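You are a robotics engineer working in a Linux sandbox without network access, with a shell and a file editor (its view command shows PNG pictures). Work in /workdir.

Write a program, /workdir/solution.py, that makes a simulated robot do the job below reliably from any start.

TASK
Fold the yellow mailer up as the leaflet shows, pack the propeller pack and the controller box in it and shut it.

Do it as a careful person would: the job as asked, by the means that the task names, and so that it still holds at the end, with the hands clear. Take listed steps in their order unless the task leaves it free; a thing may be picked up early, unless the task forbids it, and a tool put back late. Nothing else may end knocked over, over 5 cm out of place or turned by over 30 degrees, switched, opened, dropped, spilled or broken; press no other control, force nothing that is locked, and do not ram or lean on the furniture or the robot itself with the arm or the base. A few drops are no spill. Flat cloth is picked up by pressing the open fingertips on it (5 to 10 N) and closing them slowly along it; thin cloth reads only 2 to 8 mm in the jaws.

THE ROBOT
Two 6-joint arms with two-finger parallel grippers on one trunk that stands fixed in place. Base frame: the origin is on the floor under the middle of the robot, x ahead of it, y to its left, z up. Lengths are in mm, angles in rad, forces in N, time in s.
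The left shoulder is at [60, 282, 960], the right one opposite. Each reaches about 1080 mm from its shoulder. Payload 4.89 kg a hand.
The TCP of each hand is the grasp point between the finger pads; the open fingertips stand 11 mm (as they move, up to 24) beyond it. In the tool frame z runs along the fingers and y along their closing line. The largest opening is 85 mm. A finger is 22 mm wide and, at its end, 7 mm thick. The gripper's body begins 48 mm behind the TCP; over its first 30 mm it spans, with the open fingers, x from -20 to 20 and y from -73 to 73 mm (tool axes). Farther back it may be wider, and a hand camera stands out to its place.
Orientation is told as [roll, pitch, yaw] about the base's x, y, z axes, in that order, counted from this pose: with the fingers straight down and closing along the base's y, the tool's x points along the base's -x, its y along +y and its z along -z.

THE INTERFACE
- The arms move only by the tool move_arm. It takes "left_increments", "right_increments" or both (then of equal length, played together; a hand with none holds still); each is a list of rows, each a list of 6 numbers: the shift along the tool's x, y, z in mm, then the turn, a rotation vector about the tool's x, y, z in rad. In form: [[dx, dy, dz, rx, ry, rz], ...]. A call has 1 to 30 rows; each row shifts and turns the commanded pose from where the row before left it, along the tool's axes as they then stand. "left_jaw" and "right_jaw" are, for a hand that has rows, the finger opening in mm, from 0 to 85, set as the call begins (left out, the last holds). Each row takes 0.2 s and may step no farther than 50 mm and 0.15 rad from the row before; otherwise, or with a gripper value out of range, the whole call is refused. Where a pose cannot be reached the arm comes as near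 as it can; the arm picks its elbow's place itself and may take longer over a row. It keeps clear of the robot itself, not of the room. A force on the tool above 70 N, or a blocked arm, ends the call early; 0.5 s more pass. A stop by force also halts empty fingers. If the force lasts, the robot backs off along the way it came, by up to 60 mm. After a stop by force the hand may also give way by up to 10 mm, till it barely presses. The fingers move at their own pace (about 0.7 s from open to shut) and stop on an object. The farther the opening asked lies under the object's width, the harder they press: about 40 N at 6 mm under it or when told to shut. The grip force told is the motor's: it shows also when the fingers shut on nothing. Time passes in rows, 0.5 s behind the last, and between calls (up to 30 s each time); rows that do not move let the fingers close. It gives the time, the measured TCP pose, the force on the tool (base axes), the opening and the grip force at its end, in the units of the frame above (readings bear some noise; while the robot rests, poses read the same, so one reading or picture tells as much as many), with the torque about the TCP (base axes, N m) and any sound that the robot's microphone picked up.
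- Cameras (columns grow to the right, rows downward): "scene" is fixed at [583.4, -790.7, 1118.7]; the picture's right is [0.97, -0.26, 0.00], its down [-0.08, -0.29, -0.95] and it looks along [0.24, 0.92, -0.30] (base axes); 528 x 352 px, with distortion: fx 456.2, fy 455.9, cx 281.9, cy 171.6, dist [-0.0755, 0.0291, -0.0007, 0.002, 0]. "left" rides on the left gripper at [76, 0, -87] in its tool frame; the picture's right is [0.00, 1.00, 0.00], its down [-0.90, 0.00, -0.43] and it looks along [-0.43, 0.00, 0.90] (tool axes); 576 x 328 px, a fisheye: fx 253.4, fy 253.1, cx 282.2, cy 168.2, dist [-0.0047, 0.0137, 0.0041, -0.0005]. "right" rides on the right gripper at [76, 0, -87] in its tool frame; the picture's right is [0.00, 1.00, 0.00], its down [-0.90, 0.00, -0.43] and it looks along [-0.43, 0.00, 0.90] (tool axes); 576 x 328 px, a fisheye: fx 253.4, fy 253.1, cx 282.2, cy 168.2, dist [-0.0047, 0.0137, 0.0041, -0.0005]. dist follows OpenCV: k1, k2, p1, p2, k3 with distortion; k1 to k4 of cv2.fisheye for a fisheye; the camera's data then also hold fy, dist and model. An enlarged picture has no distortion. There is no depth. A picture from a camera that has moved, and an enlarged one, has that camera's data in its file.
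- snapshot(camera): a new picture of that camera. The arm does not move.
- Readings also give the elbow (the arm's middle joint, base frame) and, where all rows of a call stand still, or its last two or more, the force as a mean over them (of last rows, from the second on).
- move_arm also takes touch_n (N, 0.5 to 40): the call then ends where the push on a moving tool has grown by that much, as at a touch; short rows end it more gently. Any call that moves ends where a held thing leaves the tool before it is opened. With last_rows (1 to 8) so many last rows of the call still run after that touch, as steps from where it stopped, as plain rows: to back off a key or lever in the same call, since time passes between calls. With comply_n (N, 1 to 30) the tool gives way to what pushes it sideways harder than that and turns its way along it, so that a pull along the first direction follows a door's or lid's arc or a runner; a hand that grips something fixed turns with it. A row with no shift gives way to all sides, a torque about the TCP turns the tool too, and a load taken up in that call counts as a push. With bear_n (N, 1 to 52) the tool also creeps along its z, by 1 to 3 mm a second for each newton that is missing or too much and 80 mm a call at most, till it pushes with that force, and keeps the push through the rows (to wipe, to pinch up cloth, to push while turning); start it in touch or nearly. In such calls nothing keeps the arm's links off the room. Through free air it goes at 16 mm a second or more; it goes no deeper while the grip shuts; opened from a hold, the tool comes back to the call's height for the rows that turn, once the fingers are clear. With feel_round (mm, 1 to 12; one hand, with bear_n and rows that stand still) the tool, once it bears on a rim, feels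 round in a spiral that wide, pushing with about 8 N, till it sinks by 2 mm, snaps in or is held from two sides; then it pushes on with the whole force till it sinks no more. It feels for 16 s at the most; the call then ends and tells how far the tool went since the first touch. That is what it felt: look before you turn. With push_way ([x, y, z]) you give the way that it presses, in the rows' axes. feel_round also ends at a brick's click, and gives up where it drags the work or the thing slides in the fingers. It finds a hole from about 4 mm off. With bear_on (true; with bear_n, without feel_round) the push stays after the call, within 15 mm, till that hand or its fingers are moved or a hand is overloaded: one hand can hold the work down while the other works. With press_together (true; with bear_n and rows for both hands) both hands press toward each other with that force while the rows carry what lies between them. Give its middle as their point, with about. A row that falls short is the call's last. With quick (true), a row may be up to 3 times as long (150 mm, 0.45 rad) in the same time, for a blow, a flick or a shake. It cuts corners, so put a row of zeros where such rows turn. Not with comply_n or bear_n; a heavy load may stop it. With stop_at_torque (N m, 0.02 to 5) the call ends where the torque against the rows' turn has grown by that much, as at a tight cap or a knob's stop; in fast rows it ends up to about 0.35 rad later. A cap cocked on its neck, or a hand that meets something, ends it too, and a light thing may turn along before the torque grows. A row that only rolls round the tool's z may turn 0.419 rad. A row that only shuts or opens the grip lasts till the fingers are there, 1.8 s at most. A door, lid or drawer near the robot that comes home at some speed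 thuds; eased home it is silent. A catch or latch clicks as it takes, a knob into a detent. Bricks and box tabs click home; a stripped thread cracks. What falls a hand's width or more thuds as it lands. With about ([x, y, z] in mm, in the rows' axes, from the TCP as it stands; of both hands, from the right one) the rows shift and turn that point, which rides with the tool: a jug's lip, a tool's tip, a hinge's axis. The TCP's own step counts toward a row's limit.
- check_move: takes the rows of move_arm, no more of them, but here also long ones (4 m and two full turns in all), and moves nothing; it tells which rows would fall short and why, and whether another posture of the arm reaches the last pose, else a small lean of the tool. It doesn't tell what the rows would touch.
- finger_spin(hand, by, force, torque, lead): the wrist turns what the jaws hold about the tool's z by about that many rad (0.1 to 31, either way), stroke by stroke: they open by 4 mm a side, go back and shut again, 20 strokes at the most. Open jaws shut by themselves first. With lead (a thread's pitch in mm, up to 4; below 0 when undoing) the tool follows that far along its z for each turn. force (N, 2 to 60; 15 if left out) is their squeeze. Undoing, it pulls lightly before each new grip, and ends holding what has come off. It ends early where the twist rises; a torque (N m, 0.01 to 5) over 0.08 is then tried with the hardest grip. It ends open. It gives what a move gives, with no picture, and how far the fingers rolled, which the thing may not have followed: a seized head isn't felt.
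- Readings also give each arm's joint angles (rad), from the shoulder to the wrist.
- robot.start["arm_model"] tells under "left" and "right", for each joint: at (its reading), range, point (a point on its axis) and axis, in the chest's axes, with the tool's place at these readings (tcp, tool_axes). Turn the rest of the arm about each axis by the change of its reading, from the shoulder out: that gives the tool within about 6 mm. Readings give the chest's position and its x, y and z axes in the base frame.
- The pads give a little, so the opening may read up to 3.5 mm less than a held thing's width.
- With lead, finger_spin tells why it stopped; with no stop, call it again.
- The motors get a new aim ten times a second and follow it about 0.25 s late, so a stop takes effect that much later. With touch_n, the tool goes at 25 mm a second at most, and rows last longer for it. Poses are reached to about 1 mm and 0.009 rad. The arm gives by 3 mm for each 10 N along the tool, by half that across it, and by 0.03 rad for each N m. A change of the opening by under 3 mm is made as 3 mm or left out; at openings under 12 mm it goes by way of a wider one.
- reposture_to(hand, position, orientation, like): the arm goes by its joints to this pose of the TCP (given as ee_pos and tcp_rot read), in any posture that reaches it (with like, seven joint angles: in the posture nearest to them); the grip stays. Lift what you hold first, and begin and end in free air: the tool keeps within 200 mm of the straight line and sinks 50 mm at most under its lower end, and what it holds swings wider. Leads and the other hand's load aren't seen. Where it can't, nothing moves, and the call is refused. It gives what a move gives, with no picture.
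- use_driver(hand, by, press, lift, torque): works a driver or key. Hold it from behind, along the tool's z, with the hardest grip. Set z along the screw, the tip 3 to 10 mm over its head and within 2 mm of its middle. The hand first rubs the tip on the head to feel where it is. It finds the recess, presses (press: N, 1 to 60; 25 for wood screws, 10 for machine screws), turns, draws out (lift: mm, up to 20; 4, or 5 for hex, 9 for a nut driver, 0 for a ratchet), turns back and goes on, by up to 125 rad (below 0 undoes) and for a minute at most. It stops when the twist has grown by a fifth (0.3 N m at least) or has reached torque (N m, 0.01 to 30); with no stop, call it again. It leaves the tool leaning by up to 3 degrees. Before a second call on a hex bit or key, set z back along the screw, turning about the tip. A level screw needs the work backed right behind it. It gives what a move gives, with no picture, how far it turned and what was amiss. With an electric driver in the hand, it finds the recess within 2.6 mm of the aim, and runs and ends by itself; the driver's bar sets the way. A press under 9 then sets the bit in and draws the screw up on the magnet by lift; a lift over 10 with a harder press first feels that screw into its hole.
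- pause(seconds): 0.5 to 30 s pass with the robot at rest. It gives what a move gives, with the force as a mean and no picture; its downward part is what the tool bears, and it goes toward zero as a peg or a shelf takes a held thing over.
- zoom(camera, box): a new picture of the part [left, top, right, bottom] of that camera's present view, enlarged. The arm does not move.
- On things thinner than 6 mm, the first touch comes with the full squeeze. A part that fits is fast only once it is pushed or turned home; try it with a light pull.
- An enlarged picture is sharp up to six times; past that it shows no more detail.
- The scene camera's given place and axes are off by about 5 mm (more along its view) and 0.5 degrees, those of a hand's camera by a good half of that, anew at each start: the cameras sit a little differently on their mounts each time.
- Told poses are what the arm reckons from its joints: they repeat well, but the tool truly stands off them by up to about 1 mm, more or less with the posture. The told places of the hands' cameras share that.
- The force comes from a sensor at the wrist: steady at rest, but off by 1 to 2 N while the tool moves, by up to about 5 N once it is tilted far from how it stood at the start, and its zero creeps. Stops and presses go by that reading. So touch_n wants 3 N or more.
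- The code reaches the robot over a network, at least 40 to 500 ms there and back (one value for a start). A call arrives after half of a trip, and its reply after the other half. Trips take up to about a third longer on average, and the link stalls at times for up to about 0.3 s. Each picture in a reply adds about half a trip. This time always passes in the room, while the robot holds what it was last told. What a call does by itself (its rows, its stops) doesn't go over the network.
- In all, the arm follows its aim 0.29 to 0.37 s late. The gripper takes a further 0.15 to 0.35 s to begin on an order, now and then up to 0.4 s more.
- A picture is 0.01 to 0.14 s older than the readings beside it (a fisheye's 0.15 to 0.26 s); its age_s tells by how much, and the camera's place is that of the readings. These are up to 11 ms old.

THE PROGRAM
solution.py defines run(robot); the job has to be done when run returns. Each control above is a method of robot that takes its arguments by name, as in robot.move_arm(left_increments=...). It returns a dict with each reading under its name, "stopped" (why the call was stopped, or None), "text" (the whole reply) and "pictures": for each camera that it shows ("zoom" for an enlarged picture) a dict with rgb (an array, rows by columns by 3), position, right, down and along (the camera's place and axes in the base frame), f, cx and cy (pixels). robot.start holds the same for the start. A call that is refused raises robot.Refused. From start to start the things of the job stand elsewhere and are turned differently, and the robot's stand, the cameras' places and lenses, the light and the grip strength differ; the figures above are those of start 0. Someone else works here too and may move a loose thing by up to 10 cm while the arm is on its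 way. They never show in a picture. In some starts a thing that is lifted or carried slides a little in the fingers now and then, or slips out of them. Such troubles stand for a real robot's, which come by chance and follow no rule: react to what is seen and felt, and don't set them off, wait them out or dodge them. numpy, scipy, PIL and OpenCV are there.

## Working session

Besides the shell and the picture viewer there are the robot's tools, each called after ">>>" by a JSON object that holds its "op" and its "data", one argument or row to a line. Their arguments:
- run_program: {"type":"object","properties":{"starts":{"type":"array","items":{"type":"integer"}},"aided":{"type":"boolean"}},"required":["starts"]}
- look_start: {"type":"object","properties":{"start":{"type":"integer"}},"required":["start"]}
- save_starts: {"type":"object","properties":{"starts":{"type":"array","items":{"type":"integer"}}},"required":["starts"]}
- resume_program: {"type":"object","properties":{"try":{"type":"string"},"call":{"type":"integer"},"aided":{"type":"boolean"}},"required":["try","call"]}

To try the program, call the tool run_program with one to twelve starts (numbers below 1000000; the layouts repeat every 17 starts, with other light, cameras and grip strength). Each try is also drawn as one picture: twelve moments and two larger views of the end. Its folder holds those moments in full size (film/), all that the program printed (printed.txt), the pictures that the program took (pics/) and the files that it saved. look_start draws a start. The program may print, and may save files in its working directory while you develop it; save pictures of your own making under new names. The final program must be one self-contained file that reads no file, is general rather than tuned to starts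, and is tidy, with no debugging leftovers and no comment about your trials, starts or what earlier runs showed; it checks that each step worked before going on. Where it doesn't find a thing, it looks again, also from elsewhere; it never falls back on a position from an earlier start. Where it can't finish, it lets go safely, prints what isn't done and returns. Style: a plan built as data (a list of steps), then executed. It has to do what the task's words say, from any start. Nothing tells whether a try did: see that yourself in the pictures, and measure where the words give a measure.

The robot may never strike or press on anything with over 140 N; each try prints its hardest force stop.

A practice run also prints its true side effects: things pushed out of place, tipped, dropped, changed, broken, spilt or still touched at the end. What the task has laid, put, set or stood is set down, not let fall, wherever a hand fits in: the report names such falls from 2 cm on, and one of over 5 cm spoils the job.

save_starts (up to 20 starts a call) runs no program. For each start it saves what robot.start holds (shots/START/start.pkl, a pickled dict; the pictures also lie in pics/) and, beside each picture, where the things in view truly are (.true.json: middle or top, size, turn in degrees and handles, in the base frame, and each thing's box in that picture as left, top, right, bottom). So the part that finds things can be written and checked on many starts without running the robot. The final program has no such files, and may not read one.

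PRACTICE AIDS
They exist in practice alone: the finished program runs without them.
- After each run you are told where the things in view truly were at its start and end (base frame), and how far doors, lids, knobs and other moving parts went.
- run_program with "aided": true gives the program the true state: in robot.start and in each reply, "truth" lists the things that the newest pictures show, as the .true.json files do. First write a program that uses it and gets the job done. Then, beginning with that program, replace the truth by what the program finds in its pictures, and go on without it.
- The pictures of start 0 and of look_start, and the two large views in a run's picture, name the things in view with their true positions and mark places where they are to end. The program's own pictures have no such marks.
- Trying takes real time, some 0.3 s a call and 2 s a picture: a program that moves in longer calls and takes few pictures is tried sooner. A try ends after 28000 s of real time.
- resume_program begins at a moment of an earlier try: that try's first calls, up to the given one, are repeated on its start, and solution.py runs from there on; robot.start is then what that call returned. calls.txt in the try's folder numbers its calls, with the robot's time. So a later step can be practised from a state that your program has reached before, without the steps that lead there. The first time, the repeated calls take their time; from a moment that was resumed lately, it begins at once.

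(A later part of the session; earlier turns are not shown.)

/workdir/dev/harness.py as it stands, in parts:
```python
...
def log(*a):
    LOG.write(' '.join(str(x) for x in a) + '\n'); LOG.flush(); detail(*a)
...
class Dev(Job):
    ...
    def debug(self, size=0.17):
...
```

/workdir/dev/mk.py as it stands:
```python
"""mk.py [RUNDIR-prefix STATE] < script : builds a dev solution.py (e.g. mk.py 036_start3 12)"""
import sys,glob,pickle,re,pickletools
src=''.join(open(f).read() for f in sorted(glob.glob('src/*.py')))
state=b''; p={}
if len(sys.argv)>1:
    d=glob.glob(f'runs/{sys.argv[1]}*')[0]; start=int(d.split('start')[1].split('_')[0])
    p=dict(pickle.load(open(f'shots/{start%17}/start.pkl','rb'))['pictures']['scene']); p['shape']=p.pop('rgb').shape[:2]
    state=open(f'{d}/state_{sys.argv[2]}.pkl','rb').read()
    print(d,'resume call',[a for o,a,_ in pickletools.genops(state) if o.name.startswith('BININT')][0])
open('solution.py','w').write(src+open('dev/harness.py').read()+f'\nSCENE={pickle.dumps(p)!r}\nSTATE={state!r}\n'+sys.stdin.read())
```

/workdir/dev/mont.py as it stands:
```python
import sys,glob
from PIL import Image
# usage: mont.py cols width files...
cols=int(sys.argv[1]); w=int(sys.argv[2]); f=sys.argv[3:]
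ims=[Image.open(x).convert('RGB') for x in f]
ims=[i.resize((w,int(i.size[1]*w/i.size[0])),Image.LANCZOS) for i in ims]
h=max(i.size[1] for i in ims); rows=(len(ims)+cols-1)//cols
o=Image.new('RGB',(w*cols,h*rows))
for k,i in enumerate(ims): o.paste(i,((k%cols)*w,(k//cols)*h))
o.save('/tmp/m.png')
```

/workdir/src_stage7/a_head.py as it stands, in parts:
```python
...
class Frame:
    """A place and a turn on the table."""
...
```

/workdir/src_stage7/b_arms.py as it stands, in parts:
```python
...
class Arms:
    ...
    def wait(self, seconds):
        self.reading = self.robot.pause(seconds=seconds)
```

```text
Trouble with 'fold the tuck flap': the mailer does not look as it should
Not done: fold the tuck flap; fold the right wing; fold the left wing; shut the lid

start 208: the program ran to its end; ended at 1026 s after 351 calls; force stops 0; side effects: none; picture: runs/072_start208/film.png
truly, at the start (base frame, mm): yellow mailer middle [805.0, -47.0, 752.0], turned 29.0 degrees; propeller pack middle [788.0, 425.0, 758.0], turned 176.0 degrees; yellow mailer inside top [803.0, -44.0, 753.0], turned 29.0 degrees; controller box middle [818.0, -273.0, 759.0], turned -76.0 degrees; yellow mailer left front ear middle [750.0, -171.0, 752.0], turned to -0.0 degrees (shut 90.0, open 0.0); yellow mailer left inner wall middle [639.0, -139.0, 752.0], turned to -0.0 degrees (shut 90.0, open 0.0); yellow mailer left wall top middle [669.0, -122.0, 752.0], turned to -0.0 degrees (shut 90.0, open 0.0); yellow mailer tuck flap middle [687.0, 165.0, 751.0], turned to 0.0 degrees (shut 90.0, open 0.0); yellow mailer left outer wall middle [700.0, -105.0, 752.0], turned to 0.0 degrees (shut 90.0, open 0.0); red plug middle [651.0, -453.0, 757.0], turned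 0.0 degrees; yellow plug middle [714.0, -460.0, 756.0], turned 0.0 degrees; yellow mailer front wall middle [845.0, -120.0, 752.0], turned to -0.0 degrees (shut 90.0, open 0.0); yellow mailer left lid wing middle [638.0, 48.0, 752.0], turned to -0.0 degrees (shut 90.0, open 0.0); yellow mailer lid middle [725.0, 97.0, 752.0], turned to -0.0 degrees (shut 90.0, open 0.0); yellow mailer left back ear middle [671.0, -28.0, 752.0], turned to -0.0 degrees (shut 90.0, open 0.0); yellow mailer right lid wing middle [813.0, 145.0, 752.0], turned to -0.0 degrees (shut 90.0, open 0.0)
truly, at the end (base frame, mm): yellow mailer middle [678.0, -10.0, 751.0], turned -90.0 degrees; propeller pack middle [673.0, -10.0, 779.0], turned 90.0 degrees; yellow mailer inside top [682.0, -10.0, 753.0], turned -90.0 degrees; controller box middle [682.0, -10.0, 762.0], turned 1.0 degrees; yellow mailer right wall top middle [678.0, -96.0, 814.0], turned to 93.0 degrees (shut 90.0, open 0.0); yellow mailer right lid wing middle [680.0, -87.0, 789.0], turned to 91.0 degrees (shut 90.0, open 0.0); yellow mailer right outer wall middle [678.0, -99.0, 783.0], turned to 89.6 degrees (shut 90.0, open 0.0); yellow mailer right inner wall middle [678.0, -92.0, 783.0], turned to 86.4 degrees (shut 90.0, open 0.0); yellow mailer lid middle [678.0, -10.0, 812.0], turned to 91.5 degrees (shut 90.0, open 0.0); yellow mailer left wall top middle [677.0, 75.0, 814.0], turned to 92.7 degrees (shut 90.0, open 0.0); yellow mailer front wall middle [626.0, -11.0, 783.0], turned to 89.3 degrees (shut 90.0, open 0.0); yellow mailer tuck flap middle [629.0, -11.0, 782.0], turned to 88.1 degrees (shut 90.0, open 0.0)
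truly, parts that move: yellow mailer left front ear turns from 90 (shut) to 0 (open) degrees: -0 at the start, -22.3 to 158.8 on the way, 89.4 at the end; yellow mailer left inner wall turns from 90 (shut) to 0 (open) degrees: -0 at the start, -0 to 99.4 on the way, 86.6 at the end; yellow mailer left wall top turns from 90 (shut) to 0 (open) degrees: -0 at the start, -0 to 99.6 on the way, 92.7 at the end; yellow mailer tuck flap turns from 90 (shut) to 0 (open) degrees: 0 at the start, 0 to 156.4 on the way, 88.1 at the end; yellow mailer left outer wall turns from 90 (shut) to 0 (open) degrees: 0 at the start, 0 to 90.4 on the way, 89.6 at the end; yellow mailer front wall turns from 90 (shut) to 0 (open) degrees: -0 at the start, -2.8 to 144.4 on the way, 89.3 at the end; yellow mailer left lid wing turns from 90 (shut) to 0 (open) degrees: -0 at the start, -0 to 158.9 on the way, 89 at the end; yellow mailer lid turns from 90 (shut) to 0 (open) degrees: -0 at the start, -45.2 to 91.5 on the way, 91.5 at the end
The mailer is packed and shut.

start 209: the program ran to its end; ended at 888 s after 358 calls; force stops 0; side effects: none; picture: runs/072_start209/film.png
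truly, at the start (base frame, mm): yellow mailer middle [747.0, -32.0, 751.0], turned -101.0 degrees; propeller pack middle [825.0, 320.0, 758.0], turned 44.0 degrees; yellow mailer inside top [751.0, -33.0, 753.0], turned -101.0 degrees; controller box middle [760.0, -348.0, 759.0], turned -101.0 degrees; yellow mailer right inner wall middle [709.0, -218.0, 751.0], turned to -0.0 degrees (shut 90.0, open 0.0); yellow mailer right wall top middle [716.0, -184.0, 751.0], turned to -0.0 degrees (shut 90.0, open 0.0); yellow mailer right front ear middle [645.0, -122.0, 751.0], turned to -0.0 degrees (shut 90.0, open 0.0); yellow mailer right outer wall middle [723.0, -150.0, 751.0], turned to -0.0 degrees (shut 90.0, open 0.0); red plug middle [651.0, -503.0, 757.0], turned 0.0 degrees; yellow mailer right back ear middle [805.0, -154.0, 751.0], turned to 0.0 degrees (shut 90.0, open 0.0); yellow plug middle [714.0, -510.0, 756.0], turned 0.0 degrees; yellow mailer front wall middle [666.0, -16.0, 751.0], turned to 0.0 degrees (shut 90.0, open 0.0); yellow mailer left front ear middle [688.0, 89.0, 751.0], turned to -0.0 degrees (shut 90.0, open 0.0); yellow mailer right lid wing middle [888.0, -163.0, 751.0], turned to 0.0 degrees (shut 90.0, open 0.0); yellow mailer back wall middle [828.0, -49.0, 751.0], turned to -0.0 degrees (shut 90.0, open 0.0); yellow mailer left inner wall middle [784.0, 153.0, 751.0], turned to -0.0 degrees (shut 90.0, open 0.0)
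truly, at the end (base frame, mm): yellow mailer middle [682.0, -6.0, 751.0], turned -89.0 degrees; propeller pack middle [675.0, -5.0, 779.0], turned -90.0 degrees; yellow mailer inside top [686.0, -6.0, 753.0], turned -89.0 degrees; controller box middle [687.0, -8.0, 762.0], turned -178.0 degrees; yellow mailer right wall top middle [683.0, -91.0, 814.0], turned to 91.2 degrees (shut 90.0, open 0.0); yellow mailer right lid wing middle [684.0, -83.0, 789.0], turned to 90.4 degrees (shut 90.0, open 0.0); yellow mailer right outer wall middle [683.0, -95.0, 783.0], turned to 89.6 degrees (shut 90.0, open 0.0); yellow mailer right inner wall middle [683.0, -88.0, 784.0], turned to 88.1 degrees (shut 90.0, open 0.0); yellow mailer lid middle [682.0, -6.0, 812.0], turned to 91.5 degrees (shut 90.0, open 0.0); yellow mailer left wall top middle [680.0, 79.0, 814.0], turned to 91.7 degrees (shut 90.0, open 0.0); yellow mailer front wall middle [630.0, -7.0, 783.0], turned to 89.2 degrees (shut 90.0, open 0.0); yellow mailer tuck flap middle [633.0, -7.0, 782.0], turned to 88.1 degrees (shut 90.0, open 0.0)
truly, parts that move: yellow mailer right inner wall turns from 90 (shut) to 0 (open) degrees: -0 at the start, -0 to 110.4 on the way, 88.1 at the end; yellow mailer right wall top turns from 90 (shut) to 0 (open) degrees: -0 at the start, -0 to 92.8 on the way, 91.2 at the end; yellow mailer right front ear turns from 90 (shut) to 0 (open) degrees: -0 at the start, -24.5 to 168.5 on the way, 89.4 at the end; yellow mailer right outer wall turns from 90 (shut) to 0 (open) degrees: -0 at the start, -0 to 90.5 on the way, 89.6 at the end; yellow mailer right back ear turns from 90 (shut) to 0 (open) degrees: 0 at the start, -56.1 to 150 on the way, 89.5 at the end; yellow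 mailer front wall turns from 90 (shut) to 0 (open) degrees: 0 at the start, -2.6 to 145.3 on the way, 89.2 at the end; yellow mailer left front ear turns from 90 (shut) to 0 (open) degrees: -0 at the start, -24.5 to 157.1 on the way, 89.4 at the end; yellow mailer right lid wing turns from 90 (shut) to 0 (open) degrees: 0 at the start, 0 to 162.2 on the way, 90.4 at the end
Trouble with 'pack the propeller pack': stopped in row 12 (left hand): the held thing left the tool; the commanded pose is now the measured one
The mailer is packed and shut.

start 211: the program ran to its end; ended at 832 s after 346 calls; force stops 0; side effects: none; picture: runs/072_start211/film.png
truly, at the start (base frame, mm): yellow mailer middle [768.0, 114.0, 752.0], turned -76.0 degrees; propeller pack middle [759.0, 361.0, 760.0], turned -38.0 degrees; yellow mailer inside top [772.0, 115.0, 753.0], turned -76.0 degrees; controller box middle [951.0, -176.0, 759.0], turned -127.0 degrees; yellow mailer left inner wall middle [723.0, 297.0, 751.0], turned to 0.0 degrees (shut 90.0, open 0.0); yellow mailer left wall top middle [731.0, 265.0, 751.0], turned to -0.0 degrees (shut 90.0, open 0.0); yellow mailer left outer wall middle [739.0, 231.0, 751.0], turned to -0.0 degrees (shut 90.0, open 0.0); yellow mailer left front ear middle [663.0, 199.0, 752.0], turned to -0.0 degrees (shut 90.0, open 0.0); yellow mailer left back ear middle [821.0, 238.0, 751.0], turned to 0.0 degrees (shut 90.0, open 0.0); yellow mailer left lid wing middle [903.0, 251.0, 751.0], turned to 0.0 degrees (shut 90.0, open 0.0); yellow mailer front wall middle [688.0, 94.0, 752.0], turned to -0.0 degrees (shut 90.0, open 0.0); yellow mailer back wall middle [849.0, 134.0, 751.0], turned to 0.0 degrees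 (shut 90.0, open 0.0); yellow mailer lid middle [928.0, 154.0, 751.0], turned to -0.0 degrees (shut 90.0, open 0.0); red plug middle [651.0, -452.0, 757.0], turned 0.0 degrees; yellow mailer right front ear middle [715.0, -10.0, 752.0], turned to -0.0 degrees (shut 90.0, open 0.0); yellow mailer tuck flap middle [1003.0, 173.0, 751.0], turned to -0.0 degrees (shut 90.0, open 0.0)
truly, at the end (base frame, mm): yellow mailer middle [690.0, -13.0, 751.0], turned -91.0 degrees; propeller pack middle [686.0, -13.0, 779.0], turned -93.0 degrees; yellow mailer inside top [694.0, -13.0, 753.0], turned -91.0 degrees; controller box middle [695.0, -13.0, 762.0], turned 180.0 degrees; yellow mailer right wall top middle [689.0, -98.0, 814.0], turned to 91.3 degrees (shut 90.0, open 0.0); yellow mailer right lid wing middle [690.0, -90.0, 789.0], turned to 89.8 degrees (shut 90.0, open 0.0); yellow mailer right outer wall middle [689.0, -101.0, 783.0], turned to 89.6 degrees (shut 90.0, open 0.0); yellow mailer right inner wall middle [689.0, -94.0, 784.0], turned to 88.0 degrees (shut 90.0, open 0.0); yellow mailer lid middle [691.0, -13.0, 812.0], turned to 91.5 degrees (shut 90.0, open 0.0); yellow mailer left wall top middle [692.0, 73.0, 814.0], turned to 91.6 degrees (shut 90.0, open 0.0); yellow mailer front wall middle [638.0, -12.0, 783.0], turned to 89.2 degrees (shut 90.0, open 0.0); yellow mailer tuck flap middle [641.0, -12.0, 782.0], turned to 88.1 degrees (shut 90.0, open 0.0)
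truly, parts that move: yellow mailer left inner wall turns from 90 (shut) to 0 (open) degrees: 0 at the start, 0 to 108.9 on the way, 87.7 at the end; yellow mailer left wall top turns from 90 (shut) to 0 (open) degrees: -0 at the start, -0 to 99.6 on the way, 91.6 at the end; yellow mailer left outer wall turns from 90 (shut) to 0 (open) degrees: -0 at the start, -0 to 90.4 on the way, 89.6 at the end; yellow mailer left front ear turns from 90 (shut) to 0 (open) degrees: -0 at the start, -24.1 to 154.1 on the way, 89.4 at the end; yellow mailer left back ear turns from 90 (shut) to 0 (open) degrees: 0 at the start, -52.6 to 153.3 on the way, 89.5 at the end; yellow mailer left lid wing turns from 90 (shut) to 0 (open) degrees: 0 at the start, 0 to 156.7 on the way, 89 at the end; yellow mailer front wall turns from 90 (shut) to 0 (open) degrees: -0 at the start, -2.6 to 145.1 on the way, 89.2 at the end; yellow mailer back wall turns from 90 (shut) to 0 (open) degrees: 0 at the start, -0.2 to 153.2 on the way, 91.2 at the end
The mailer is packed and shut.

start 212: the program ran to its end; ended at 774 s after 320 calls; force stops 0; side effects: none; picture: runs/072_start212/film.png
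truly, at the start (base frame, mm): yellow mailer middle [721.0, 57.0, 751.0], turned -77.0 degrees; propeller pack middle [772.0, 348.0, 758.0], turned -11.0 degrees; yellow mailer inside top [725.0, 58.0, 753.0], turned -77.0 degrees; controller box middle [910.0, -124.0, 759.0], turned -168.0 degrees; yellow mailer right front ear middle [666.0, -66.0, 751.0], turned to -0.0 degrees (shut 90.0, open 0.0); yellow mailer left inner wall middle [678.0, 241.0, 751.0], turned to -0.0 degrees (shut 90.0, open 0.0); yellow mailer right wall top middle [756.0, -94.0, 751.0], turned to -0.0 degrees (shut 90.0, open 0.0); yellow mailer right outer wall middle [748.0, -60.0, 751.0], turned to -0.0 degrees (shut 90.0, open 0.0); yellow mailer right inner wall middle [764.0, -127.0, 751.0], turned to -0.0 degrees (shut 90.0, open 0.0); yellow mailer front wall middle [640.0, 38.0, 751.0], turned to 0.0 degrees (shut 90.0, open 0.0); yellow mailer left wall top middle [686.0, 208.0, 751.0], turned to -0.0 degrees (shut 90.0, open 0.0); yellow mailer left outer wall middle [694.0, 174.0, 751.0], turned to -0.0 degrees (shut 90.0, open 0.0); yellow mailer right back ear middle [825.0, -29.0, 751.0], turned to 0.0 degrees (shut 90.0, open 0.0); yellow mailer left back ear middle [776.0, 180.0, 751.0], turned to 0.0 degrees (shut 90.0, open 0.0); yellow mailer left front ear middle [617.0, 143.0, 751.0], turned to -0.0 degrees (shut 90.0, open 0.0); red plug middle [651.0, -403.0, 757.0], turned 0.0 degrees
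truly, at the end (base frame, mm): yellow mailer middle [687.0, -15.0, 751.0], turned -94.0 degrees; propeller pack middle [684.0, -14.0, 779.0], turned -95.0 degrees; yellow mailer inside top [691.0, -15.0, 753.0], turned -94.0 degrees; controller box middle [692.0, -16.0, 762.0], turned 176.0 degrees; yellow mailer right wall top middle [681.0, -100.0, 814.0], turned to 91.0 degrees (shut 90.0, open 0.0); yellow mailer right lid wing middle [683.0, -92.0, 789.0], turned to 90.3 degrees (shut 90.0, open 0.0); yellow mailer right outer wall middle [681.0, -103.0, 783.0], turned to 89.6 degrees (shut 90.0, open 0.0); yellow mailer right inner wall middle [682.0, -96.0, 784.0], turned to 88.3 degrees (shut 90.0, open 0.0); yellow mailer lid middle [688.0, -15.0, 812.0], turned to 91.4 degrees (shut 90.0, open 0.0); yellow mailer front wall middle [636.0, -11.0, 783.0], turned to 89.3 degrees (shut 90.0, open 0.0); yellow mailer tuck flap middle [639.0, -12.0, 782.0], turned to 88.7 degrees (shut 90.0, open 0.0); yellow mailer left wall top middle [693.0, 70.0, 814.0], turned to 91.6 degrees (shut 90.0, open 0.0)
truly, parts that move: yellow mailer right front ear turns from 90 (shut) to 0 (open) degrees: -0 at the start, -26.6 to 166.7 on the way, 89.4 at the end; yellow mailer left inner wall turns from 90 (shut) to 0 (open) degrees: -0 at the start, -0 to 109.1 on the way, 87.7 at the end; yellow mailer right wall top turns from 90 (shut) to 0 (open) degrees: -0 at the start, -0 to 94.7 on the way, 91 at the end; yellow mailer right outer wall turns from 90 (shut) to 0 (open) degrees: -0 at the start, -0 to 90.5 on the way, 89.6 at the end; yellow mailer right inner wall turns from 90 (shut) to 0 (open) degrees: -0 at the start, -0 to 109.3 on the way, 88.3 at the end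; yellow mailer front wall turns from 90 (shut) to 0 (open) degrees: 0 at the start, -2.6 to 146 on the way, 89.3 at the end; yellow mailer left wall top turns from 90 (shut) to 0 (open) degrees: -0 at the start, -0 to 99.5 on the way, 91.6 at the end; yellow mailer left outer wall turns from 90 (shut) to 0 (open) degrees: -0 at the start, -0 to 90.4 on the way, 89.6 at the end
The mailer is packed and shut.

start 213: the program ran to its end; ended at 891 s after 334 calls; force stops 0; side effects: none; picture: runs/072_start213/film.png
truly, at the start (base frame, mm): yellow mailer middle [738.0, -72.0, 752.0], turned -106.0 degrees; propeller pack middle [775.0, 363.0, 758.0], turned 57.0 degrees; yellow mailer inside top [742.0, -73.0, 753.0], turned -106.0 degrees; controller box middle [945.0, -361.0, 759.0], turned -73.0 degrees; yellow mailer right inner wall middle [686.0, -253.0, 752.0], turned to -0.0 degrees (shut 90.0, open 0.0); yellow mailer right wall top middle [696.0, -221.0, 752.0], turned to -0.0 degrees (shut 90.0, open 0.0); yellow mailer right outer wall middle [705.0, -187.0, 752.0], turned to 0.0 degrees (shut 90.0, open 0.0); yellow mailer right back ear middle [787.0, -197.0, 752.0], turned to -0.0 degrees (shut 90.0, open 0.0); yellow mailer right front ear middle [630.0, -153.0, 752.0], turned to -0.0 degrees (shut 90.0, open 0.0); yellow mailer right lid wing middle [869.0, -212.0, 752.0], turned to -0.0 degrees (shut 90.0, open 0.0); yellow mailer left front ear middle [688.0, 54.0, 752.0], turned to -0.0 degrees (shut 90.0, open 0.0); yellow mailer back wall middle [818.0, -94.0, 752.0], turned to -0.0 degrees (shut 90.0, open 0.0); yellow mailer left inner wall middle [789.0, 110.0, 752.0], turned to -0.0 degrees (shut 90.0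, open 0.0); yellow mailer left wall top middle [780.0, 78.0, 752.0], turned to -0.0 degrees (shut 90.0, open 0.0); yellow mailer front wall middle [658.0, -49.0, 752.0], turned to -0.0 degrees (shut 90.0, open 0.0); yellow mailer left outer wall middle [770.0, 44.0, 752.0], turned to 0.0 degrees (shut 90.0, open 0.0)
truly, at the end (base frame, mm): yellow mailer middle [680.0, -7.0, 751.0], turned -86.0 degrees; propeller pack middle [674.0, -7.0, 779.0], turned -87.0 degrees; yellow mailer inside top [684.0, -6.0, 753.0], turned -86.0 degrees; controller box middle [683.0, -7.0, 762.0], turned 4.0 degrees; yellow mailer right wall top middle [685.0, -92.0, 814.0], turned to 92.0 degrees (shut 90.0, open 0.0); yellow mailer right lid wing middle [686.0, -83.0, 789.0], turned to 91.1 degrees (shut 90.0, open 0.0); yellow mailer right outer wall middle [686.0, -95.0, 783.0], turned to 89.6 degrees (shut 90.0, open 0.0); yellow mailer right inner wall middle [685.0, -88.0, 784.0], turned to 87.4 degrees (shut 90.0, open 0.0); yellow mailer lid middle [680.0, -7.0, 812.0], turned to 91.4 degrees (shut 90.0, open 0.0); yellow mailer left wall top middle [674.0, 78.0, 814.0], turned to 92.4 degrees (shut 90.0, open 0.0); yellow mailer front wall middle [628.0, -10.0, 783.0], turned to 89.2 degrees (shut 90.0, open 0.0); yellow mailer tuck flap middle [631.0, -10.0, 782.0], turned to 88.2 degrees (shut 90.0, open 0.0)
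truly, parts that move: yellow mailer right inner wall turns from 90 (shut) to 0 (open) degrees: -0 at the start, -0 to 109.8 on the way, 87.4 at the end; yellow mailer right wall top turns from 90 (shut) to 0 (open) degrees: -0 at the start, -0 to 99.3 on the way, 92 at the end; yellow mailer right outer wall turns from 90 (shut) to 0 (open) degrees: 0 at the start, 0 to 90.4 on the way, 89.6 at the end; yellow mailer right back ear turns from 90 (shut) to 0 (open) degrees: -0 at the start, -60.8 to 155.9 on the way, 89.5 at the end; yellow mailer right front ear turns from 90 (shut) to 0 (open) degrees: -0 at the start, -25.9 to 166.1 on the way, 89.4 at the end; yellow mailer right lid wing turns from 90 (shut) to 0 (open) degrees: -0 at the start, -0 to 163.5 on the way, 91.1 at the end; yellow mailer left front ear turns from 90 (shut) to 0 (open) degrees: -0 at the start, -25.9 to 161.8 on the way, 89.4 at the end; yellow mailer back wall turns from 90 (shut) to 0 (open) degrees: -0 at the start, -0.3 to 155.7 on the way, 91.2 at the end
The mailer is packed and shut.

start 214: the program ran to its end; ended at 846 s after 320 calls; force stops 0; side effects: mailer flap is still touched; picture: runs/072_start214/film.png
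truly, at the start (base frame, mm): yellow mailer middle [784.0, 177.0, 752.0], turned 28.0 degrees; propeller pack middle [828.0, 487.0, 758.0], turned 144.0 degrees; yellow mailer inside top [783.0, 180.0, 753.0], turned 28.0 degrees; controller box middle [808.0, -61.0, 759.0], turned -132.0 degrees; red plug middle [651.0, -352.0, 757.0], turned 0.0 degrees; yellow plug middle [714.0, -360.0, 756.0], turned 0.0 degrees; yellow mailer left front ear middle [728.0, 54.0, 752.0], turned to -0.0 degrees (shut 90.0, open 0.0); yellow mailer left inner wall middle [618.0, 88.0, 752.0], turned to -0.0 degrees (shut 90.0, open 0.0); yellow mailer left wall top middle [648.0, 104.0, 752.0], turned to -0.0 degrees (shut 90.0, open 0.0); yellow mailer left outer wall middle [678.0, 121.0, 752.0], turned to 0.0 degrees (shut 90.0, open 0.0); yellow mailer front wall middle [823.0, 104.0, 752.0], turned to -0.0 degrees (shut 90.0, open 0.0)
truly, at the end (base frame, mm): yellow mailer middle [641.0, -180.0, 943.0], turned -180.0 degrees; propeller pack middle [637.0, -143.0, 954.0], turned 0.0 degrees; yellow mailer inside top [640.0, -183.0, 947.0], turned -180.0 degrees; controller box middle [636.0, -164.0, 946.0], turned 90.0 degrees; yellow mailer tuck flap middle [631.0, -200.0, 1151.0], turned to 3.2 degrees (shut 90.0, open 0.0); yellow mailer lid middle [634.0, -197.0, 1074.0], turned to -32.4 degrees (shut 90.0, open 0.0); yellow mailer right lid wing middle [534.0, -198.0, 1069.0], turned to 0.0 degrees (shut 90.0, open 0.0); yellow mailer left lid wing middle [734.0, -197.0, 1078.0], turned to 0.4 degrees (shut 90.0, open 0.0); yellow mailer back wall middle [638.0, -210.0, 997.0], turned to 89.6 degrees (shut 90.0, open 0.0); yellow mailer right wall top middle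 [553.0, -150.0, 994.0], turned to 92.4 degrees (shut 90.0, open 0.0); yellow mailer right inner wall middle [558.0, -165.0, 967.0], turned to 87.0 degrees (shut 90.0, open 0.0); yellow mailer right outer wall middle [551.0, -165.0, 967.0], turned to 89.6 degrees (shut 90.0, open 0.0); yellow mailer left wall top middle [723.0, -149.0, 1002.0], turned to 92.3 degrees (shut 90.0, open 0.0); yellow mailer left inner wall middle [720.0, -164.0, 975.0], turned to 87.0 degrees (shut 90.0, open 0.0); yellow mailer left outer wall middle [728.0, -164.0, 975.0], turned to 89.6 degrees (shut 90.0, open 0.0); yellow mailer front wall middle [640.0, -120.0, 945.0], turned to 89.7 degrees (shut 90.0, open 0.0)
truly, parts that move: yellow mailer left front ear turns from 90 (shut) to 0 (open) degrees: -0 at the start, -26.6 to 166.1 on the way, 89.4 at the end; yellow mailer left inner wall turns from 90 (shut) to 0 (open) degrees: -0 at the start, -0 to 100.7 on the way, 87 at the end; yellow mailer left wall top turns from 90 (shut) to 0 (open) degrees: -0 at the start, -0 to 99 on the way, 92.3 at the end; yellow mailer left outer wall turns from 90 (shut) to 0 (open) degrees: 0 at the start, 0 to 90.4 on the way, 89.6 at the end; yellow mailer front wall turns from 90 (shut) to 0 (open) degrees: -0 at the start, -2.6 to 146 on the way, 89.7 at the end; yellow mailer left lid wing turns from 90 (shut) to 0 (open) degrees: -0 at the start, -0 to 0.4 on the way, 0.4 at the end; yellow mailer lid turns from 90 (shut) to 0 (open) degrees: -0 at the start, -52.4 to 5.8 on the way, -32.4 at the end; yellow mailer left back ear turns from 90 (shut) to 0 (open) degrees: -0 at the start, -69.4 to 158.2 on the way, 89.4 at the end
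Trouble with 'fold the tuck flap': the fingers missed the tuck flap
Trouble with 'fold the tuck flap': the mailer does not look as it should
Trouble with 'fold the tuck flap': the mailer does not look as it should
Trouble with 'fold the tuck flap': the mailer does not look as it should
Not done: fold the tuck flap; fold the right wing; fold the left wing; shut the lid

start 215: the program ran to its end; ended at 840 s after 330 calls; force stops 0; side effects: none; picture: runs/072_start215/film.png
truly, at the start (base frame, mm): yellow mailer middle [746.0, 37.0, 751.0], turned -101.0 degrees; propeller pack middle [776.0, 390.0, 758.0], turned 93.0 degrees; yellow mailer inside top [750.0, 36.0, 753.0], turned -101.0 degrees; controller box middle [761.0, -263.0, 759.0], turned -169.0 degrees; yellow mailer left front ear middle [688.0, 159.0, 751.0], turned to -0.0 degrees (shut 90.0, open 0.0); red plug middle [651.0, -452.0, 757.0], turned 0.0 degrees; yellow mailer left inner wall middle [784.0, 222.0, 751.0], turned to -0.0 degrees (shut 90.0, open 0.0); yellow mailer right inner wall middle [709.0, -148.0, 751.0], turned to -0.0 degrees (shut 90.0, open 0.0); yellow mailer left wall top middle [777.0, 189.0, 751.0], turned to -0.0 degrees (shut 90.0, open 0.0); yellow plug middle [715.0, -460.0, 756.0], turned 0.0 degrees; yellow mailer left outer wall middle [770.0, 155.0, 751.0], turned to -0.0 degrees (shut 90.0, open 0.0); yellow mailer right wall top middle [715.0, -115.0, 751.0], turned to -0.0 degrees (shut 90.0, open 0.0); yellow mailer right outer wall middle [722.0, -80.0, 751.0], turned to -0.0 degrees (shut 90.0, open 0.0); yellow mailer front wall middle [665.0, 54.0, 751.0], turned to 0.0 degrees (shut 90.0, open 0.0); yellow mailer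 right front ear middle [645.0, -52.0, 751.0], turned to -0.0 degrees (shut 90.0, open 0.0); yellow mailer right back ear middle [805.0, -85.0, 751.0], turned to 0.0 degrees (shut 90.0, open 0.0)
truly, at the end (base frame, mm): yellow mailer middle [682.0, -12.0, 751.0], turned -89.0 degrees; propeller pack middle [677.0, -12.0, 779.0], turned -91.0 degrees; yellow mailer inside top [686.0, -12.0, 753.0], turned -89.0 degrees; controller box middle [687.0, -15.0, 762.0], turned -179.0 degrees; yellow mailer right wall top middle [683.0, -97.0, 814.0], turned to 93.0 degrees (shut 90.0, open 0.0); yellow mailer right lid wing middle [685.0, -89.0, 789.0], turned to 91.3 degrees (shut 90.0, open 0.0); yellow mailer right outer wall middle [683.0, -101.0, 783.0], turned to 89.6 degrees (shut 90.0, open 0.0); yellow mailer right inner wall middle [683.0, -94.0, 783.0], turned to 86.3 degrees (shut 90.0, open 0.0); yellow mailer lid middle [683.0, -12.0, 812.0], turned to 91.5 degrees (shut 90.0, open 0.0); yellow mailer front wall middle [631.0, -13.0, 783.0], turned to 89.2 degrees (shut 90.0, open 0.0); yellow mailer tuck flap middle [634.0, -13.0, 782.0], turned to 88.1 degrees (shut 90.0, open 0.0); yellow mailer left wall top middle [682.0, 73.0, 814.0], turned to 91.3 degrees (shut 90.0, open 0.0)
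truly, parts that move: yellow mailer left front ear turns from 90 (shut) to 0 (open) degrees: -0 at the start, -25.2 to 160.8 on the way, 89.4 at the end; yellow mailer left inner wall turns from 90 (shut) to 0 (open) degrees: -0 at the start, -0 to 110.3 on the way, 88.1 at the end; yellow mailer right inner wall turns from 90 (shut) to 0 (open) degrees: -0 at the start, -0 to 109.8 on the way, 86.3 at the end; yellow mailer left wall top turns from 90 (shut) to 0 (open) degrees: -0 at the start, -0 to 99.6 on the way, 91.3 at the end; yellow mailer left outer wall turns from 90 (shut) to 0 (open) degrees: -0 at the start, -0 to 90.4 on the way, 89.6 at the end; yellow mailer right wall top turns from 90 (shut) to 0 (open) degrees: -0 at the start, -0 to 99.4 on the way, 93 at the end; yellow mailer right outer wall turns from 90 (shut) to 0 (open) degrees: -0 at the start, -0 to 90.4 on the way, 89.6 at the end; yellow mailer front wall turns from 90 (shut) to 0 (open) degrees: 0 at the start, -2.6 to 145.5 on the way, 89.2 at the end
The mailer is packed and shut.

start 217: the program ran to its end; ended at 921 s after 322 calls; force stops 0; side effects: none; picture: runs/072_start217/film.png
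truly, at the start (base frame, mm): yellow mailer middle [755.0, 24.0, 752.0], turned -87.0 degrees; propeller pack middle [701.0, 290.0, 758.0], turned -156.0 degrees; yellow mailer inside top [759.0, 24.0, 753.0], turned -87.0 degrees; controller box middle [881.0, -240.0, 759.0], turned 103.0 degrees; yellow mailer left front ear middle [668.0, 127.0, 752.0], turned to -0.0 degrees (shut 90.0, open 0.0); yellow mailer left inner wall middle [745.0, 212.0, 752.0], turned to -0.0 degrees (shut 90.0, open 0.0); yellow mailer left wall top middle [747.0, 178.0, 752.0], turned to -0.0 degrees (shut 90.0, open 0.0); yellow mailer left outer wall middle [749.0, 144.0, 752.0], turned to 0.0 degrees (shut 90.0, open 0.0); red plug middle [651.0, -503.0, 757.0], turned 0.0 degrees; yellow mailer front wall middle [673.0, 19.0, 752.0], turned to -0.0 degrees (shut 90.0, open 0.0); yellow mailer left back ear middle [831.0, 136.0, 752.0], turned to -0.0 degrees (shut 90.0, open 0.0); yellow plug middle [714.0, -510.0, 756.0], turned 0.0 degrees; yellow mailer back wall middle [838.0, 28.0, 752.0], turned to -0.0 degrees (shut 90.0, open 0.0); yellow mailer left lid wing middle [914.0, 133.0, 752.0], turned to -0.0 degrees (shut 90.0, open 0.0); yellow mailer right front ear middle [680.0, -88.0, 752.0], turned to -0.0 degrees (shut 90.0, open 0.0)
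truly, at the end (base frame, mm): yellow mailer middle [680.0, -13.0, 751.0], turned -90.0 degrees; propeller pack middle [674.0, -15.0, 779.0], turned 89.0 degrees; yellow mailer inside top [684.0, -13.0, 753.0], turned -90.0 degrees; controller box middle [683.0, -13.0, 762.0], turned -179.0 degrees; yellow mailer right wall top middle [681.0, -98.0, 814.0], turned to 91.3 degrees (shut 90.0, open 0.0); yellow mailer right lid wing middle [682.0, -89.0, 789.0], turned to 91.3 degrees (shut 90.0, open 0.0); yellow mailer right outer wall middle [681.0, -101.0, 783.0], turned to 89.6 degrees (shut 90.0, open 0.0); yellow mailer right inner wall middle [681.0, -94.0, 784.0], turned to 88.1 degrees (shut 90.0, open 0.0); yellow mailer lid middle [681.0, -13.0, 812.0], turned to 91.3 degrees (shut 90.0, open 0.0); yellow mailer left wall top middle [680.0, 73.0, 814.0], turned to 91.0 degrees (shut 90.0, open 0.0); yellow mailer front wall middle [628.0, -13.0, 783.0], turned to 89.2 degrees (shut 90.0, open 0.0); yellow mailer tuck flap middle [631.0, -13.0, 782.0], turned to 88.3 degrees (shut 90.0, open 0.0)
truly, parts that move: yellow mailer left front ear turns from 90 (shut) to 0 (open) degrees: -0 at the start, -23.9 to 164.1 on the way, 89.4 at the end; yellow mailer left inner wall turns from 90 (shut) to 0 (open) degrees: -0 at the start, -0 to 109.3 on the way, 88.3 at the end; yellow mailer left wall top turns from 90 (shut) to 0 (open) degrees: -0 at the start, -0 to 99.4 on the way, 91 at the end; yellow mailer left outer wall turns from 90 (shut) to 0 (open) degrees: 0 at the start, 0 to 90.4 on the way, 89.6 at the end; yellow mailer front wall turns from 90 (shut) to 0 (open) degrees: -0 at the start, -2.7 to 145 on the way, 89.2 at the end; yellow mailer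 left back ear turns from 90 (shut) to 0 (open) degrees: -0 at the start, -65.8 to 158.6 on the way, 89.5 at the end; yellow mailer back wall turns from 90 (shut) to 0 (open) degrees: -0 at the start, -0.3 to 157.2 on the way, 91.1 at the end; yellow mailer left lid wing turns from 90 (shut) to 0 (open) degrees: -0 at the start, -0 to 160.3 on the way, 90.2 at the end
The mailer is packed and shut.

start 218: the program ran to its end; ended at 852 s after 338 calls; force stops 0; side effects: none; picture: runs/072_start218/film.png
truly, at the start (base frame, mm): yellow mailer middle [767.0, -111.0, 752.0], turned -44.0 degrees; propeller pack middle [804.0, 217.0, 758.0], turned 44.0 degrees; yellow mailer inside top [769.0, -108.0, 753.0], turned -44.0 degrees; controller box middle [769.0, -357.0, 759.0], turned -15.0 degrees; yellow mailer left inner wall middle [630.0, 19.0, 752.0], turned to -0.0 degrees (shut 90.0, open 0.0); yellow mailer left wall top middle [655.0, -4.0, 752.0], turned to -0.0 degrees (shut 90.0, open 0.0); red plug middle [652.0, -502.0, 757.0], turned 0.0 degrees; yellow mailer left outer wall middle [680.0, -28.0, 752.0], turned to 0.0 degrees (shut 90.0, open 0.0); yellow mailer left back ear middle [745.0, 22.0, 752.0], turned to -0.0 degrees (shut 90.0, open 0.0); yellow mailer left front ear middle [633.0, -96.0, 752.0], turned to -0.0 degrees (shut 90.0, open 0.0); yellow plug middle [715.0, -510.0, 756.0], turned 0.0 degrees; yellow mailer front wall middle [709.0, -171.0, 752.0], turned to -0.0 degrees (shut 90.0, open 0.0); yellow mailer left lid wing middle [808.0, 77.0, 752.0], turned to -0.0 degrees (shut 90.0, open 0.0); yellow mailer right front ear middle [788.0, -245.0, 752.0], turned to -0.0 degrees (shut 90.0, open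 0.0); yellow mailer back wall middle [824.0, -51.0, 752.0], turned to 0.0 degrees (shut 90.0, open 0.0); yellow mailer lid middle [880.0, 7.0, 752.0], turned to -0.0 degrees (shut 90.0, open 0.0)
truly, at the end (base frame, mm): yellow mailer middle [682.0, -10.0, 751.0], turned -90.0 degrees; propeller pack middle [676.0, -9.0, 779.0], turned -90.0 degrees; yellow mailer inside top [686.0, -10.0, 753.0], turned -90.0 degrees; controller box middle [686.0, -12.0, 762.0], turned 1.0 degrees; yellow mailer right wall top middle [682.0, -96.0, 814.0], turned to 93.3 degrees (shut 90.0, open 0.0); yellow mailer right lid wing middle [684.0, -88.0, 789.0], turned to 90.0 degrees (shut 90.0, open 0.0); yellow mailer right outer wall middle [682.0, -99.0, 783.0], turned to 89.6 degrees (shut 90.0, open 0.0); yellow mailer right inner wall middle [682.0, -92.0, 783.0], turned to 86.1 degrees (shut 90.0, open 0.0); yellow mailer lid middle [682.0, -10.0, 812.0], turned to 91.5 degrees (shut 90.0, open 0.0); yellow mailer left wall top middle [681.0, 75.0, 814.0], turned to 93.6 degrees (shut 90.0, open 0.0); yellow mailer front wall middle [630.0, -11.0, 783.0], turned to 89.2 degrees (shut 90.0, open 0.0); yellow mailer tuck flap middle [633.0, -11.0, 782.0], turned to 88.1 degrees (shut 90.0, open 0.0)
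truly, parts that move: yellow mailer left inner wall turns from 90 (shut) to 0 (open) degrees: -0 at the start, -0 to 99.4 on the way, 85.7 at the end; yellow mailer left wall top turns from 90 (shut) to 0 (open) degrees: -0 at the start, -0 to 99.4 on the way, 93.6 at the end; yellow mailer left outer wall turns from 90 (shut) to 0 (open) degrees: 0 at the start, 0 to 90.4 on the way, 89.6 at the end; yellow mailer left back ear turns from 90 (shut) to 0 (open) degrees: -0 at the start, -54.4 to 158.1 on the way, 89.5 at the end; yellow mailer left front ear turns from 90 (shut) to 0 (open) degrees: -0 at the start, -22.9 to 162.4 on the way, 89.4 at the end; yellow mailer front wall turns from 90 (shut) to 0 (open) degrees: -0 at the start, -2.6 to 144.6 on the way, 89.2 at the end; yellow mailer left lid wing turns from 90 (shut) to 0 (open) degrees: -0 at the start, -0 to 158 on the way, 89 at the end; yellow mailer right front ear turns from 90 (shut) to 0 (open) degrees: -0 at the start, -22.9 to 166 on the way, 89.4 at the end
The mailer is packed and shut.
```

```bash
cd /workdir; head -3 runs/072_start206/calls.txt | cut -c1-300; grep -n "right_jaw.*14\|jaw 14\|14\.0" runs/072_start206/calls.txt | cut -c1-260 | tail -4; sed -n '244,266p' runs/072_start206/calls.txt | cut -c1-220; grep -h -A3 "tuck_flap:96[35]" runs/071_*/detail.txt | grep "tuck_flap:96[57]" | sed -E 's/.*(tuck_flap:[0-9]+).*FR (.*)/\1 \2/' | paste - - - - | cut -c1-220
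```

```text
1 2.5 s move_arm
2 2.6 s snapshot
3 2.7 s snapshot
244 594.6 s move_arm
245 594.6 s snapshot
246 598.6 s move_arm
247 598.6 s snapshot
248 602.0 s move_arm
249 605.9 s move_arm
250 607.5 s move_arm
251 608.8 s move_arm
252 611.1 s move_arm
253 612.4 s move_arm
254 613.7 s move_arm
255 616.4 s move_arm
256 619.1 s move_arm
257 622.4 s move_arm
258 628.9 s move_arm
259 629.8 s move_arm
260 631.6 s move_arm
261 632.7 s move_arm
262 633.8 s move_arm
263 635.6 s move_arm
264 637.0 s move_arm
265 641.1 s move_arm
266 645.0 s move_arm
```

```bash
cd /workdir && for d in runs/071_*; do grep "tuck_flap" $d/detail.txt | sed -n '3,7p' | sed -E 's/ *#[0-9]+ ([0-9.]+) .*FR (.*)/\1 \2/' | paste -s | cut -c1-220; done; ls runs/072_start206; python3 dev/mk.py <<'E'
def script(j):
    log(j.robot.start['text']); j.box=Frame(680,-10,-90); j.debug(0.2); j.arms.wait(2); log(j.arms.reading['text'][:600]); j.robot.snapshot(camera='right')
E
```

```text
678.3 [-1.4, -0.5, 3.1] w14.1	681.8 [1.1, -2.0, 2.0] w14.7	688.4 [-2.4, -1.2, -0.1] w3.5	691.7 [-1.1, 0.3, 2.4] w3.2	694.3 [-0.2, 0.8, -0.2] w60.8
718.8 [-2.2, 0.0, 1.7] w13.6	722.1 [0.5, 0.2, -0.4] w14.5	728.6 [-1.8, 0.1, -0.7] w3.2	731.8 [-2.0, 2.2, -1.6] w3.2	734.3 [-0.9, 2.3, -1.6] w60.0
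752.4 [-3.1, 1.4, 1.0] w14.5	756.0 [1.9, -2.0, 1.2] w14.9	758.6 [-1.3, 0.3, 0.3] w3.6	762.0 [1.7, -2.3, 1.2] w3.3	764.6 [2.8, -1.1, 0.9] w60.7
693.3 [-2.0, -1.0, -0.6] w14.1	696.9 [-0.1, -1.1, 0.7] w14.7	699.9 [-3.8, 0.0, -0.6] w5.3	704.2 [-2.2, -0.4, 1.4] w3.3	706.8 [-1.5, 0.2, 0.5] w60.7
628.2 [0.0, -1.1, -1.9] w14.0	631.6 [0.4, 0.2, 1.3] w15.2	638.2 [-3.0, 1.5, 0.7] w5.2	641.5 [1.6, 3.8, 2.5] w3.2	644.1 [2.5, 3.5, 1.4] w60.0
707.5 [-0.2, -2.1, 0.2] w14.4	711.0 [-0.5, 0.4, -1.0] w15.2	713.3 [-2.6, 0.3, 0.5] w6.1	716.6 [0.3, 1.2, 2.8] w3.2	719.5 [0.8, 0.0, 1.1] w60.5
669.6 [1.1, 0.3, -1.0] w14.5	673.1 [1.0, 0.1, 1.5] w14.8	675.6 [-1.9, 0.5, 0.5] w3.5	678.9 [-0.4, -2.0, 0.9] w3.2	681.4 [0.9, -1.5, 0.6] w60.9
653.1 [1.1, -0.3, -2.0] w14.0	656.8 [0.9, -1.9, 1.1] w14.8	663.5 [-2.2, -0.4, 0.2] w4.0	666.9 [0.7, -0.8, 2.2] w3.2	669.4 [2.3, -1.3, 1.8] w60.4
calls.txt
film
film.png
pics
printed.txt
solution.py
```

>>> {"op": "resume_program", "data": {
  "try": "072_start206",
  "call": 258,
  "aided": true
}}

```text
start 206: the program crashed; ended at 629 s after 0 calls; force stops 0; side effects: mailer front is still touched; mailer flap is still touched; picture: runs/073_start206/film.png
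truly, at the start (base frame, mm): yellow mailer middle [797.0, -49.0, 752.0], turned -2.0 degrees; propeller pack middle [733.0, 333.0, 758.0], turned -6.0 degrees; yellow mailer inside top [798.0, -45.0, 753.0], turned -2.0 degrees; controller box middle [862.0, -325.0, 759.0], turned -41.0 degrees; yellow mailer left lid wing middle [704.0, 119.0, 752.0], turned to -0.0 degrees (shut 90.0, open 0.0); yellow mailer tuck flap middle [807.0, 193.0, 752.0], turned to 0.0 degrees (shut 90.0, open 0.0); yellow mailer left back ear middle [693.0, 37.0, 752.0], turned to -0.0 degrees (shut 90.0, open 0.0); yellow mailer lid middle [804.0, 115.0, 752.0], turned to 0.0 degrees (shut 90.0, open 0.0); yellow mailer left front ear middle [687.0, -126.0, 752.0], turned to -0.0 degrees (shut 90.0, open 0.0); yellow mailer back wall middle [801.0, 34.0, 752.0], turned to -0.1 degrees (shut 90.0, open 0.0); yellow mailer left inner wall middle [609.0, -42.0, 752.0], turned to -0.0 degrees (shut 90.0, open 0.0); yellow mailer left wall top middle [643.0, -43.0, 752.0], turned to -0.0 degrees (shut 90.0, open 0.0); red plug middle [651.0, -453.0, 757.0], turned 0.0 degrees; yellow mailer left outer wall middle [678.0, -44.0, 752.0], turned to -0.0 degrees (shut 90.0, open 0.0); yellow mailer front wall middle [794.0, -132.0, 752.0], turned to -0.0 degrees (shut 90.0, open 0.0); yellow plug middle [714.0, -460.0, 756.0], turned 0.0 degrees
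truly, at the end (base frame, mm): yellow mailer middle [678.0, -10.0, 752.0], turned -90.0 degrees; propeller pack middle [671.0, -10.0, 779.0], turned -91.0 degrees; yellow mailer inside top [682.0, -10.0, 753.0], turned -90.0 degrees; controller box middle [682.0, -11.0, 762.0], turned 1.0 degrees; yellow mailer tuck flap middle [758.0, -10.0, 938.0], turned to 19.1 degrees (shut 90.0, open 0.0); yellow mailer front wall middle [627.0, -10.0, 783.0], turned to 90.0 degrees (shut 90.0, open 0.0); yellow mailer left front ear middle [650.0, 75.0, 782.0], turned to 89.5 degrees (shut 90.0, open 0.0); yellow mailer left wall top middle [679.0, 75.0, 814.0], turned to 92.7 degrees (shut 90.0, open 0.0); yellow mailer left inner wall middle [679.0, 72.0, 784.0], turned to 86.6 degrees (shut 90.0, open 0.0); yellow mailer left outer wall middle [679.0, 79.0, 783.0], turned to 89.6 degrees (shut 90.0, open 0.0); yellow mailer left back ear middle [708.0, 75.0, 782.0], turned to 89.4 degrees (shut 90.0, open 0.0); yellow mailer lid middle [745.0, -10.0, 862.0], turned to -16.1 degrees (shut 90.0, open 0.0); yellow mailer back wall middle [730.0, -10.0, 783.0], turned to 89.5 degrees (shut 90.0, open 0.0); yellow mailer right lid wing middle [744.0, -110.0, 862.0], turned to 0.0 degrees (shut 90.0, open 0.0); yellow mailer right front ear middle [649.0, -95.0, 782.0], turned to 89.5 degrees (shut 90.0, open 0.0); yellow mailer right wall top middle [678.0, -95.0, 814.0], turned to 92.1 degrees (shut 90.0, open 0.0)
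truly, parts that move: yellow mailer left lid wing turns from 90 (shut) to 0 (open) degrees: -0 at the start, -0 to 0.1 on the way, 0.1 at the end; yellow mailer tuck flap turns from 90 (shut) to 0 (open) degrees: 0 at the start, -0.1 to 19.1 on the way, 19.1 at the end; yellow mailer left back ear turns from 90 (shut) to 0 (open) degrees: -0 at the start, -56.7 to 157.5 on the way, 89.4 at the end; yellow mailer lid turns from 90 (shut) to 0 (open) degrees: 0 at the start, -45.9 to 6.2 on the way, -16.1 at the end; yellow mailer left front ear turns from 90 (shut) to 0 (open) degrees: -0 at the start, -21.2 to 163.8 on the way, 89.5 at the end; yellow mailer back wall turns from 90 (shut) to 0 (open) degrees: -0.1 at the start, -0.2 to 154.4 on the way, 89.5 at the end; yellow mailer left inner wall turns from 90 (shut) to 0 (open) degrees: -0 at the start, -0 to 110.2 on the way, 86.6 at the end; yellow mailer left wall top turns from 90 (shut) to 0 (open) degrees: -0 at the start, -0 to 99.5 on the way, 92.7 at the end
Traceback (most recent call last):
  File "solution.py", line 1205, in run
    script(job)
    ~~~~~~^^^^^
  File "solution.py", line 1221, in script
    log(j.robot.start['text']); j.box=Frame(680,-10,-90); j.debug(0.2); j.arms.wait(2); log(j.arms.reading['text'][:600]); j.robot.snapshot(camera='right')
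                                                          ~~~~~~~^^^^^
  File "solution.py", line 1155, in debug
    d = (self.box or Frame(700, 40, 0)).world((0, 20, 60)) - p['position']; z = d @ p['along']
                                                             ~^^^^^^^^^^^^
KeyError: 'position'
```

```bash
cd /workdir && d=$(ls -d runs/*/ | tail -1); grep -E "right_(grip|force)|dbg|stop" $d/log.txt | cut -c1-200; python3 dev/mont.py 2 600 $(ls $d/pics/*.png | tail -2)
```

```text
right_force: [-1.6, 0.2, -0.1]
right_grip_width: 8.7
right_gripper_force: 9.5ls: cannot access 'runs/073_start206//pics/*.png': No such file or directory
Traceback (most recent call last):
  File "/workdir/dev/mont.py", line 7, in <module>
    h=max(i.size[1] for i in ims); rows=(len(ims)+cols-1)//cols
ValueError: max() iterable argument is empty
```

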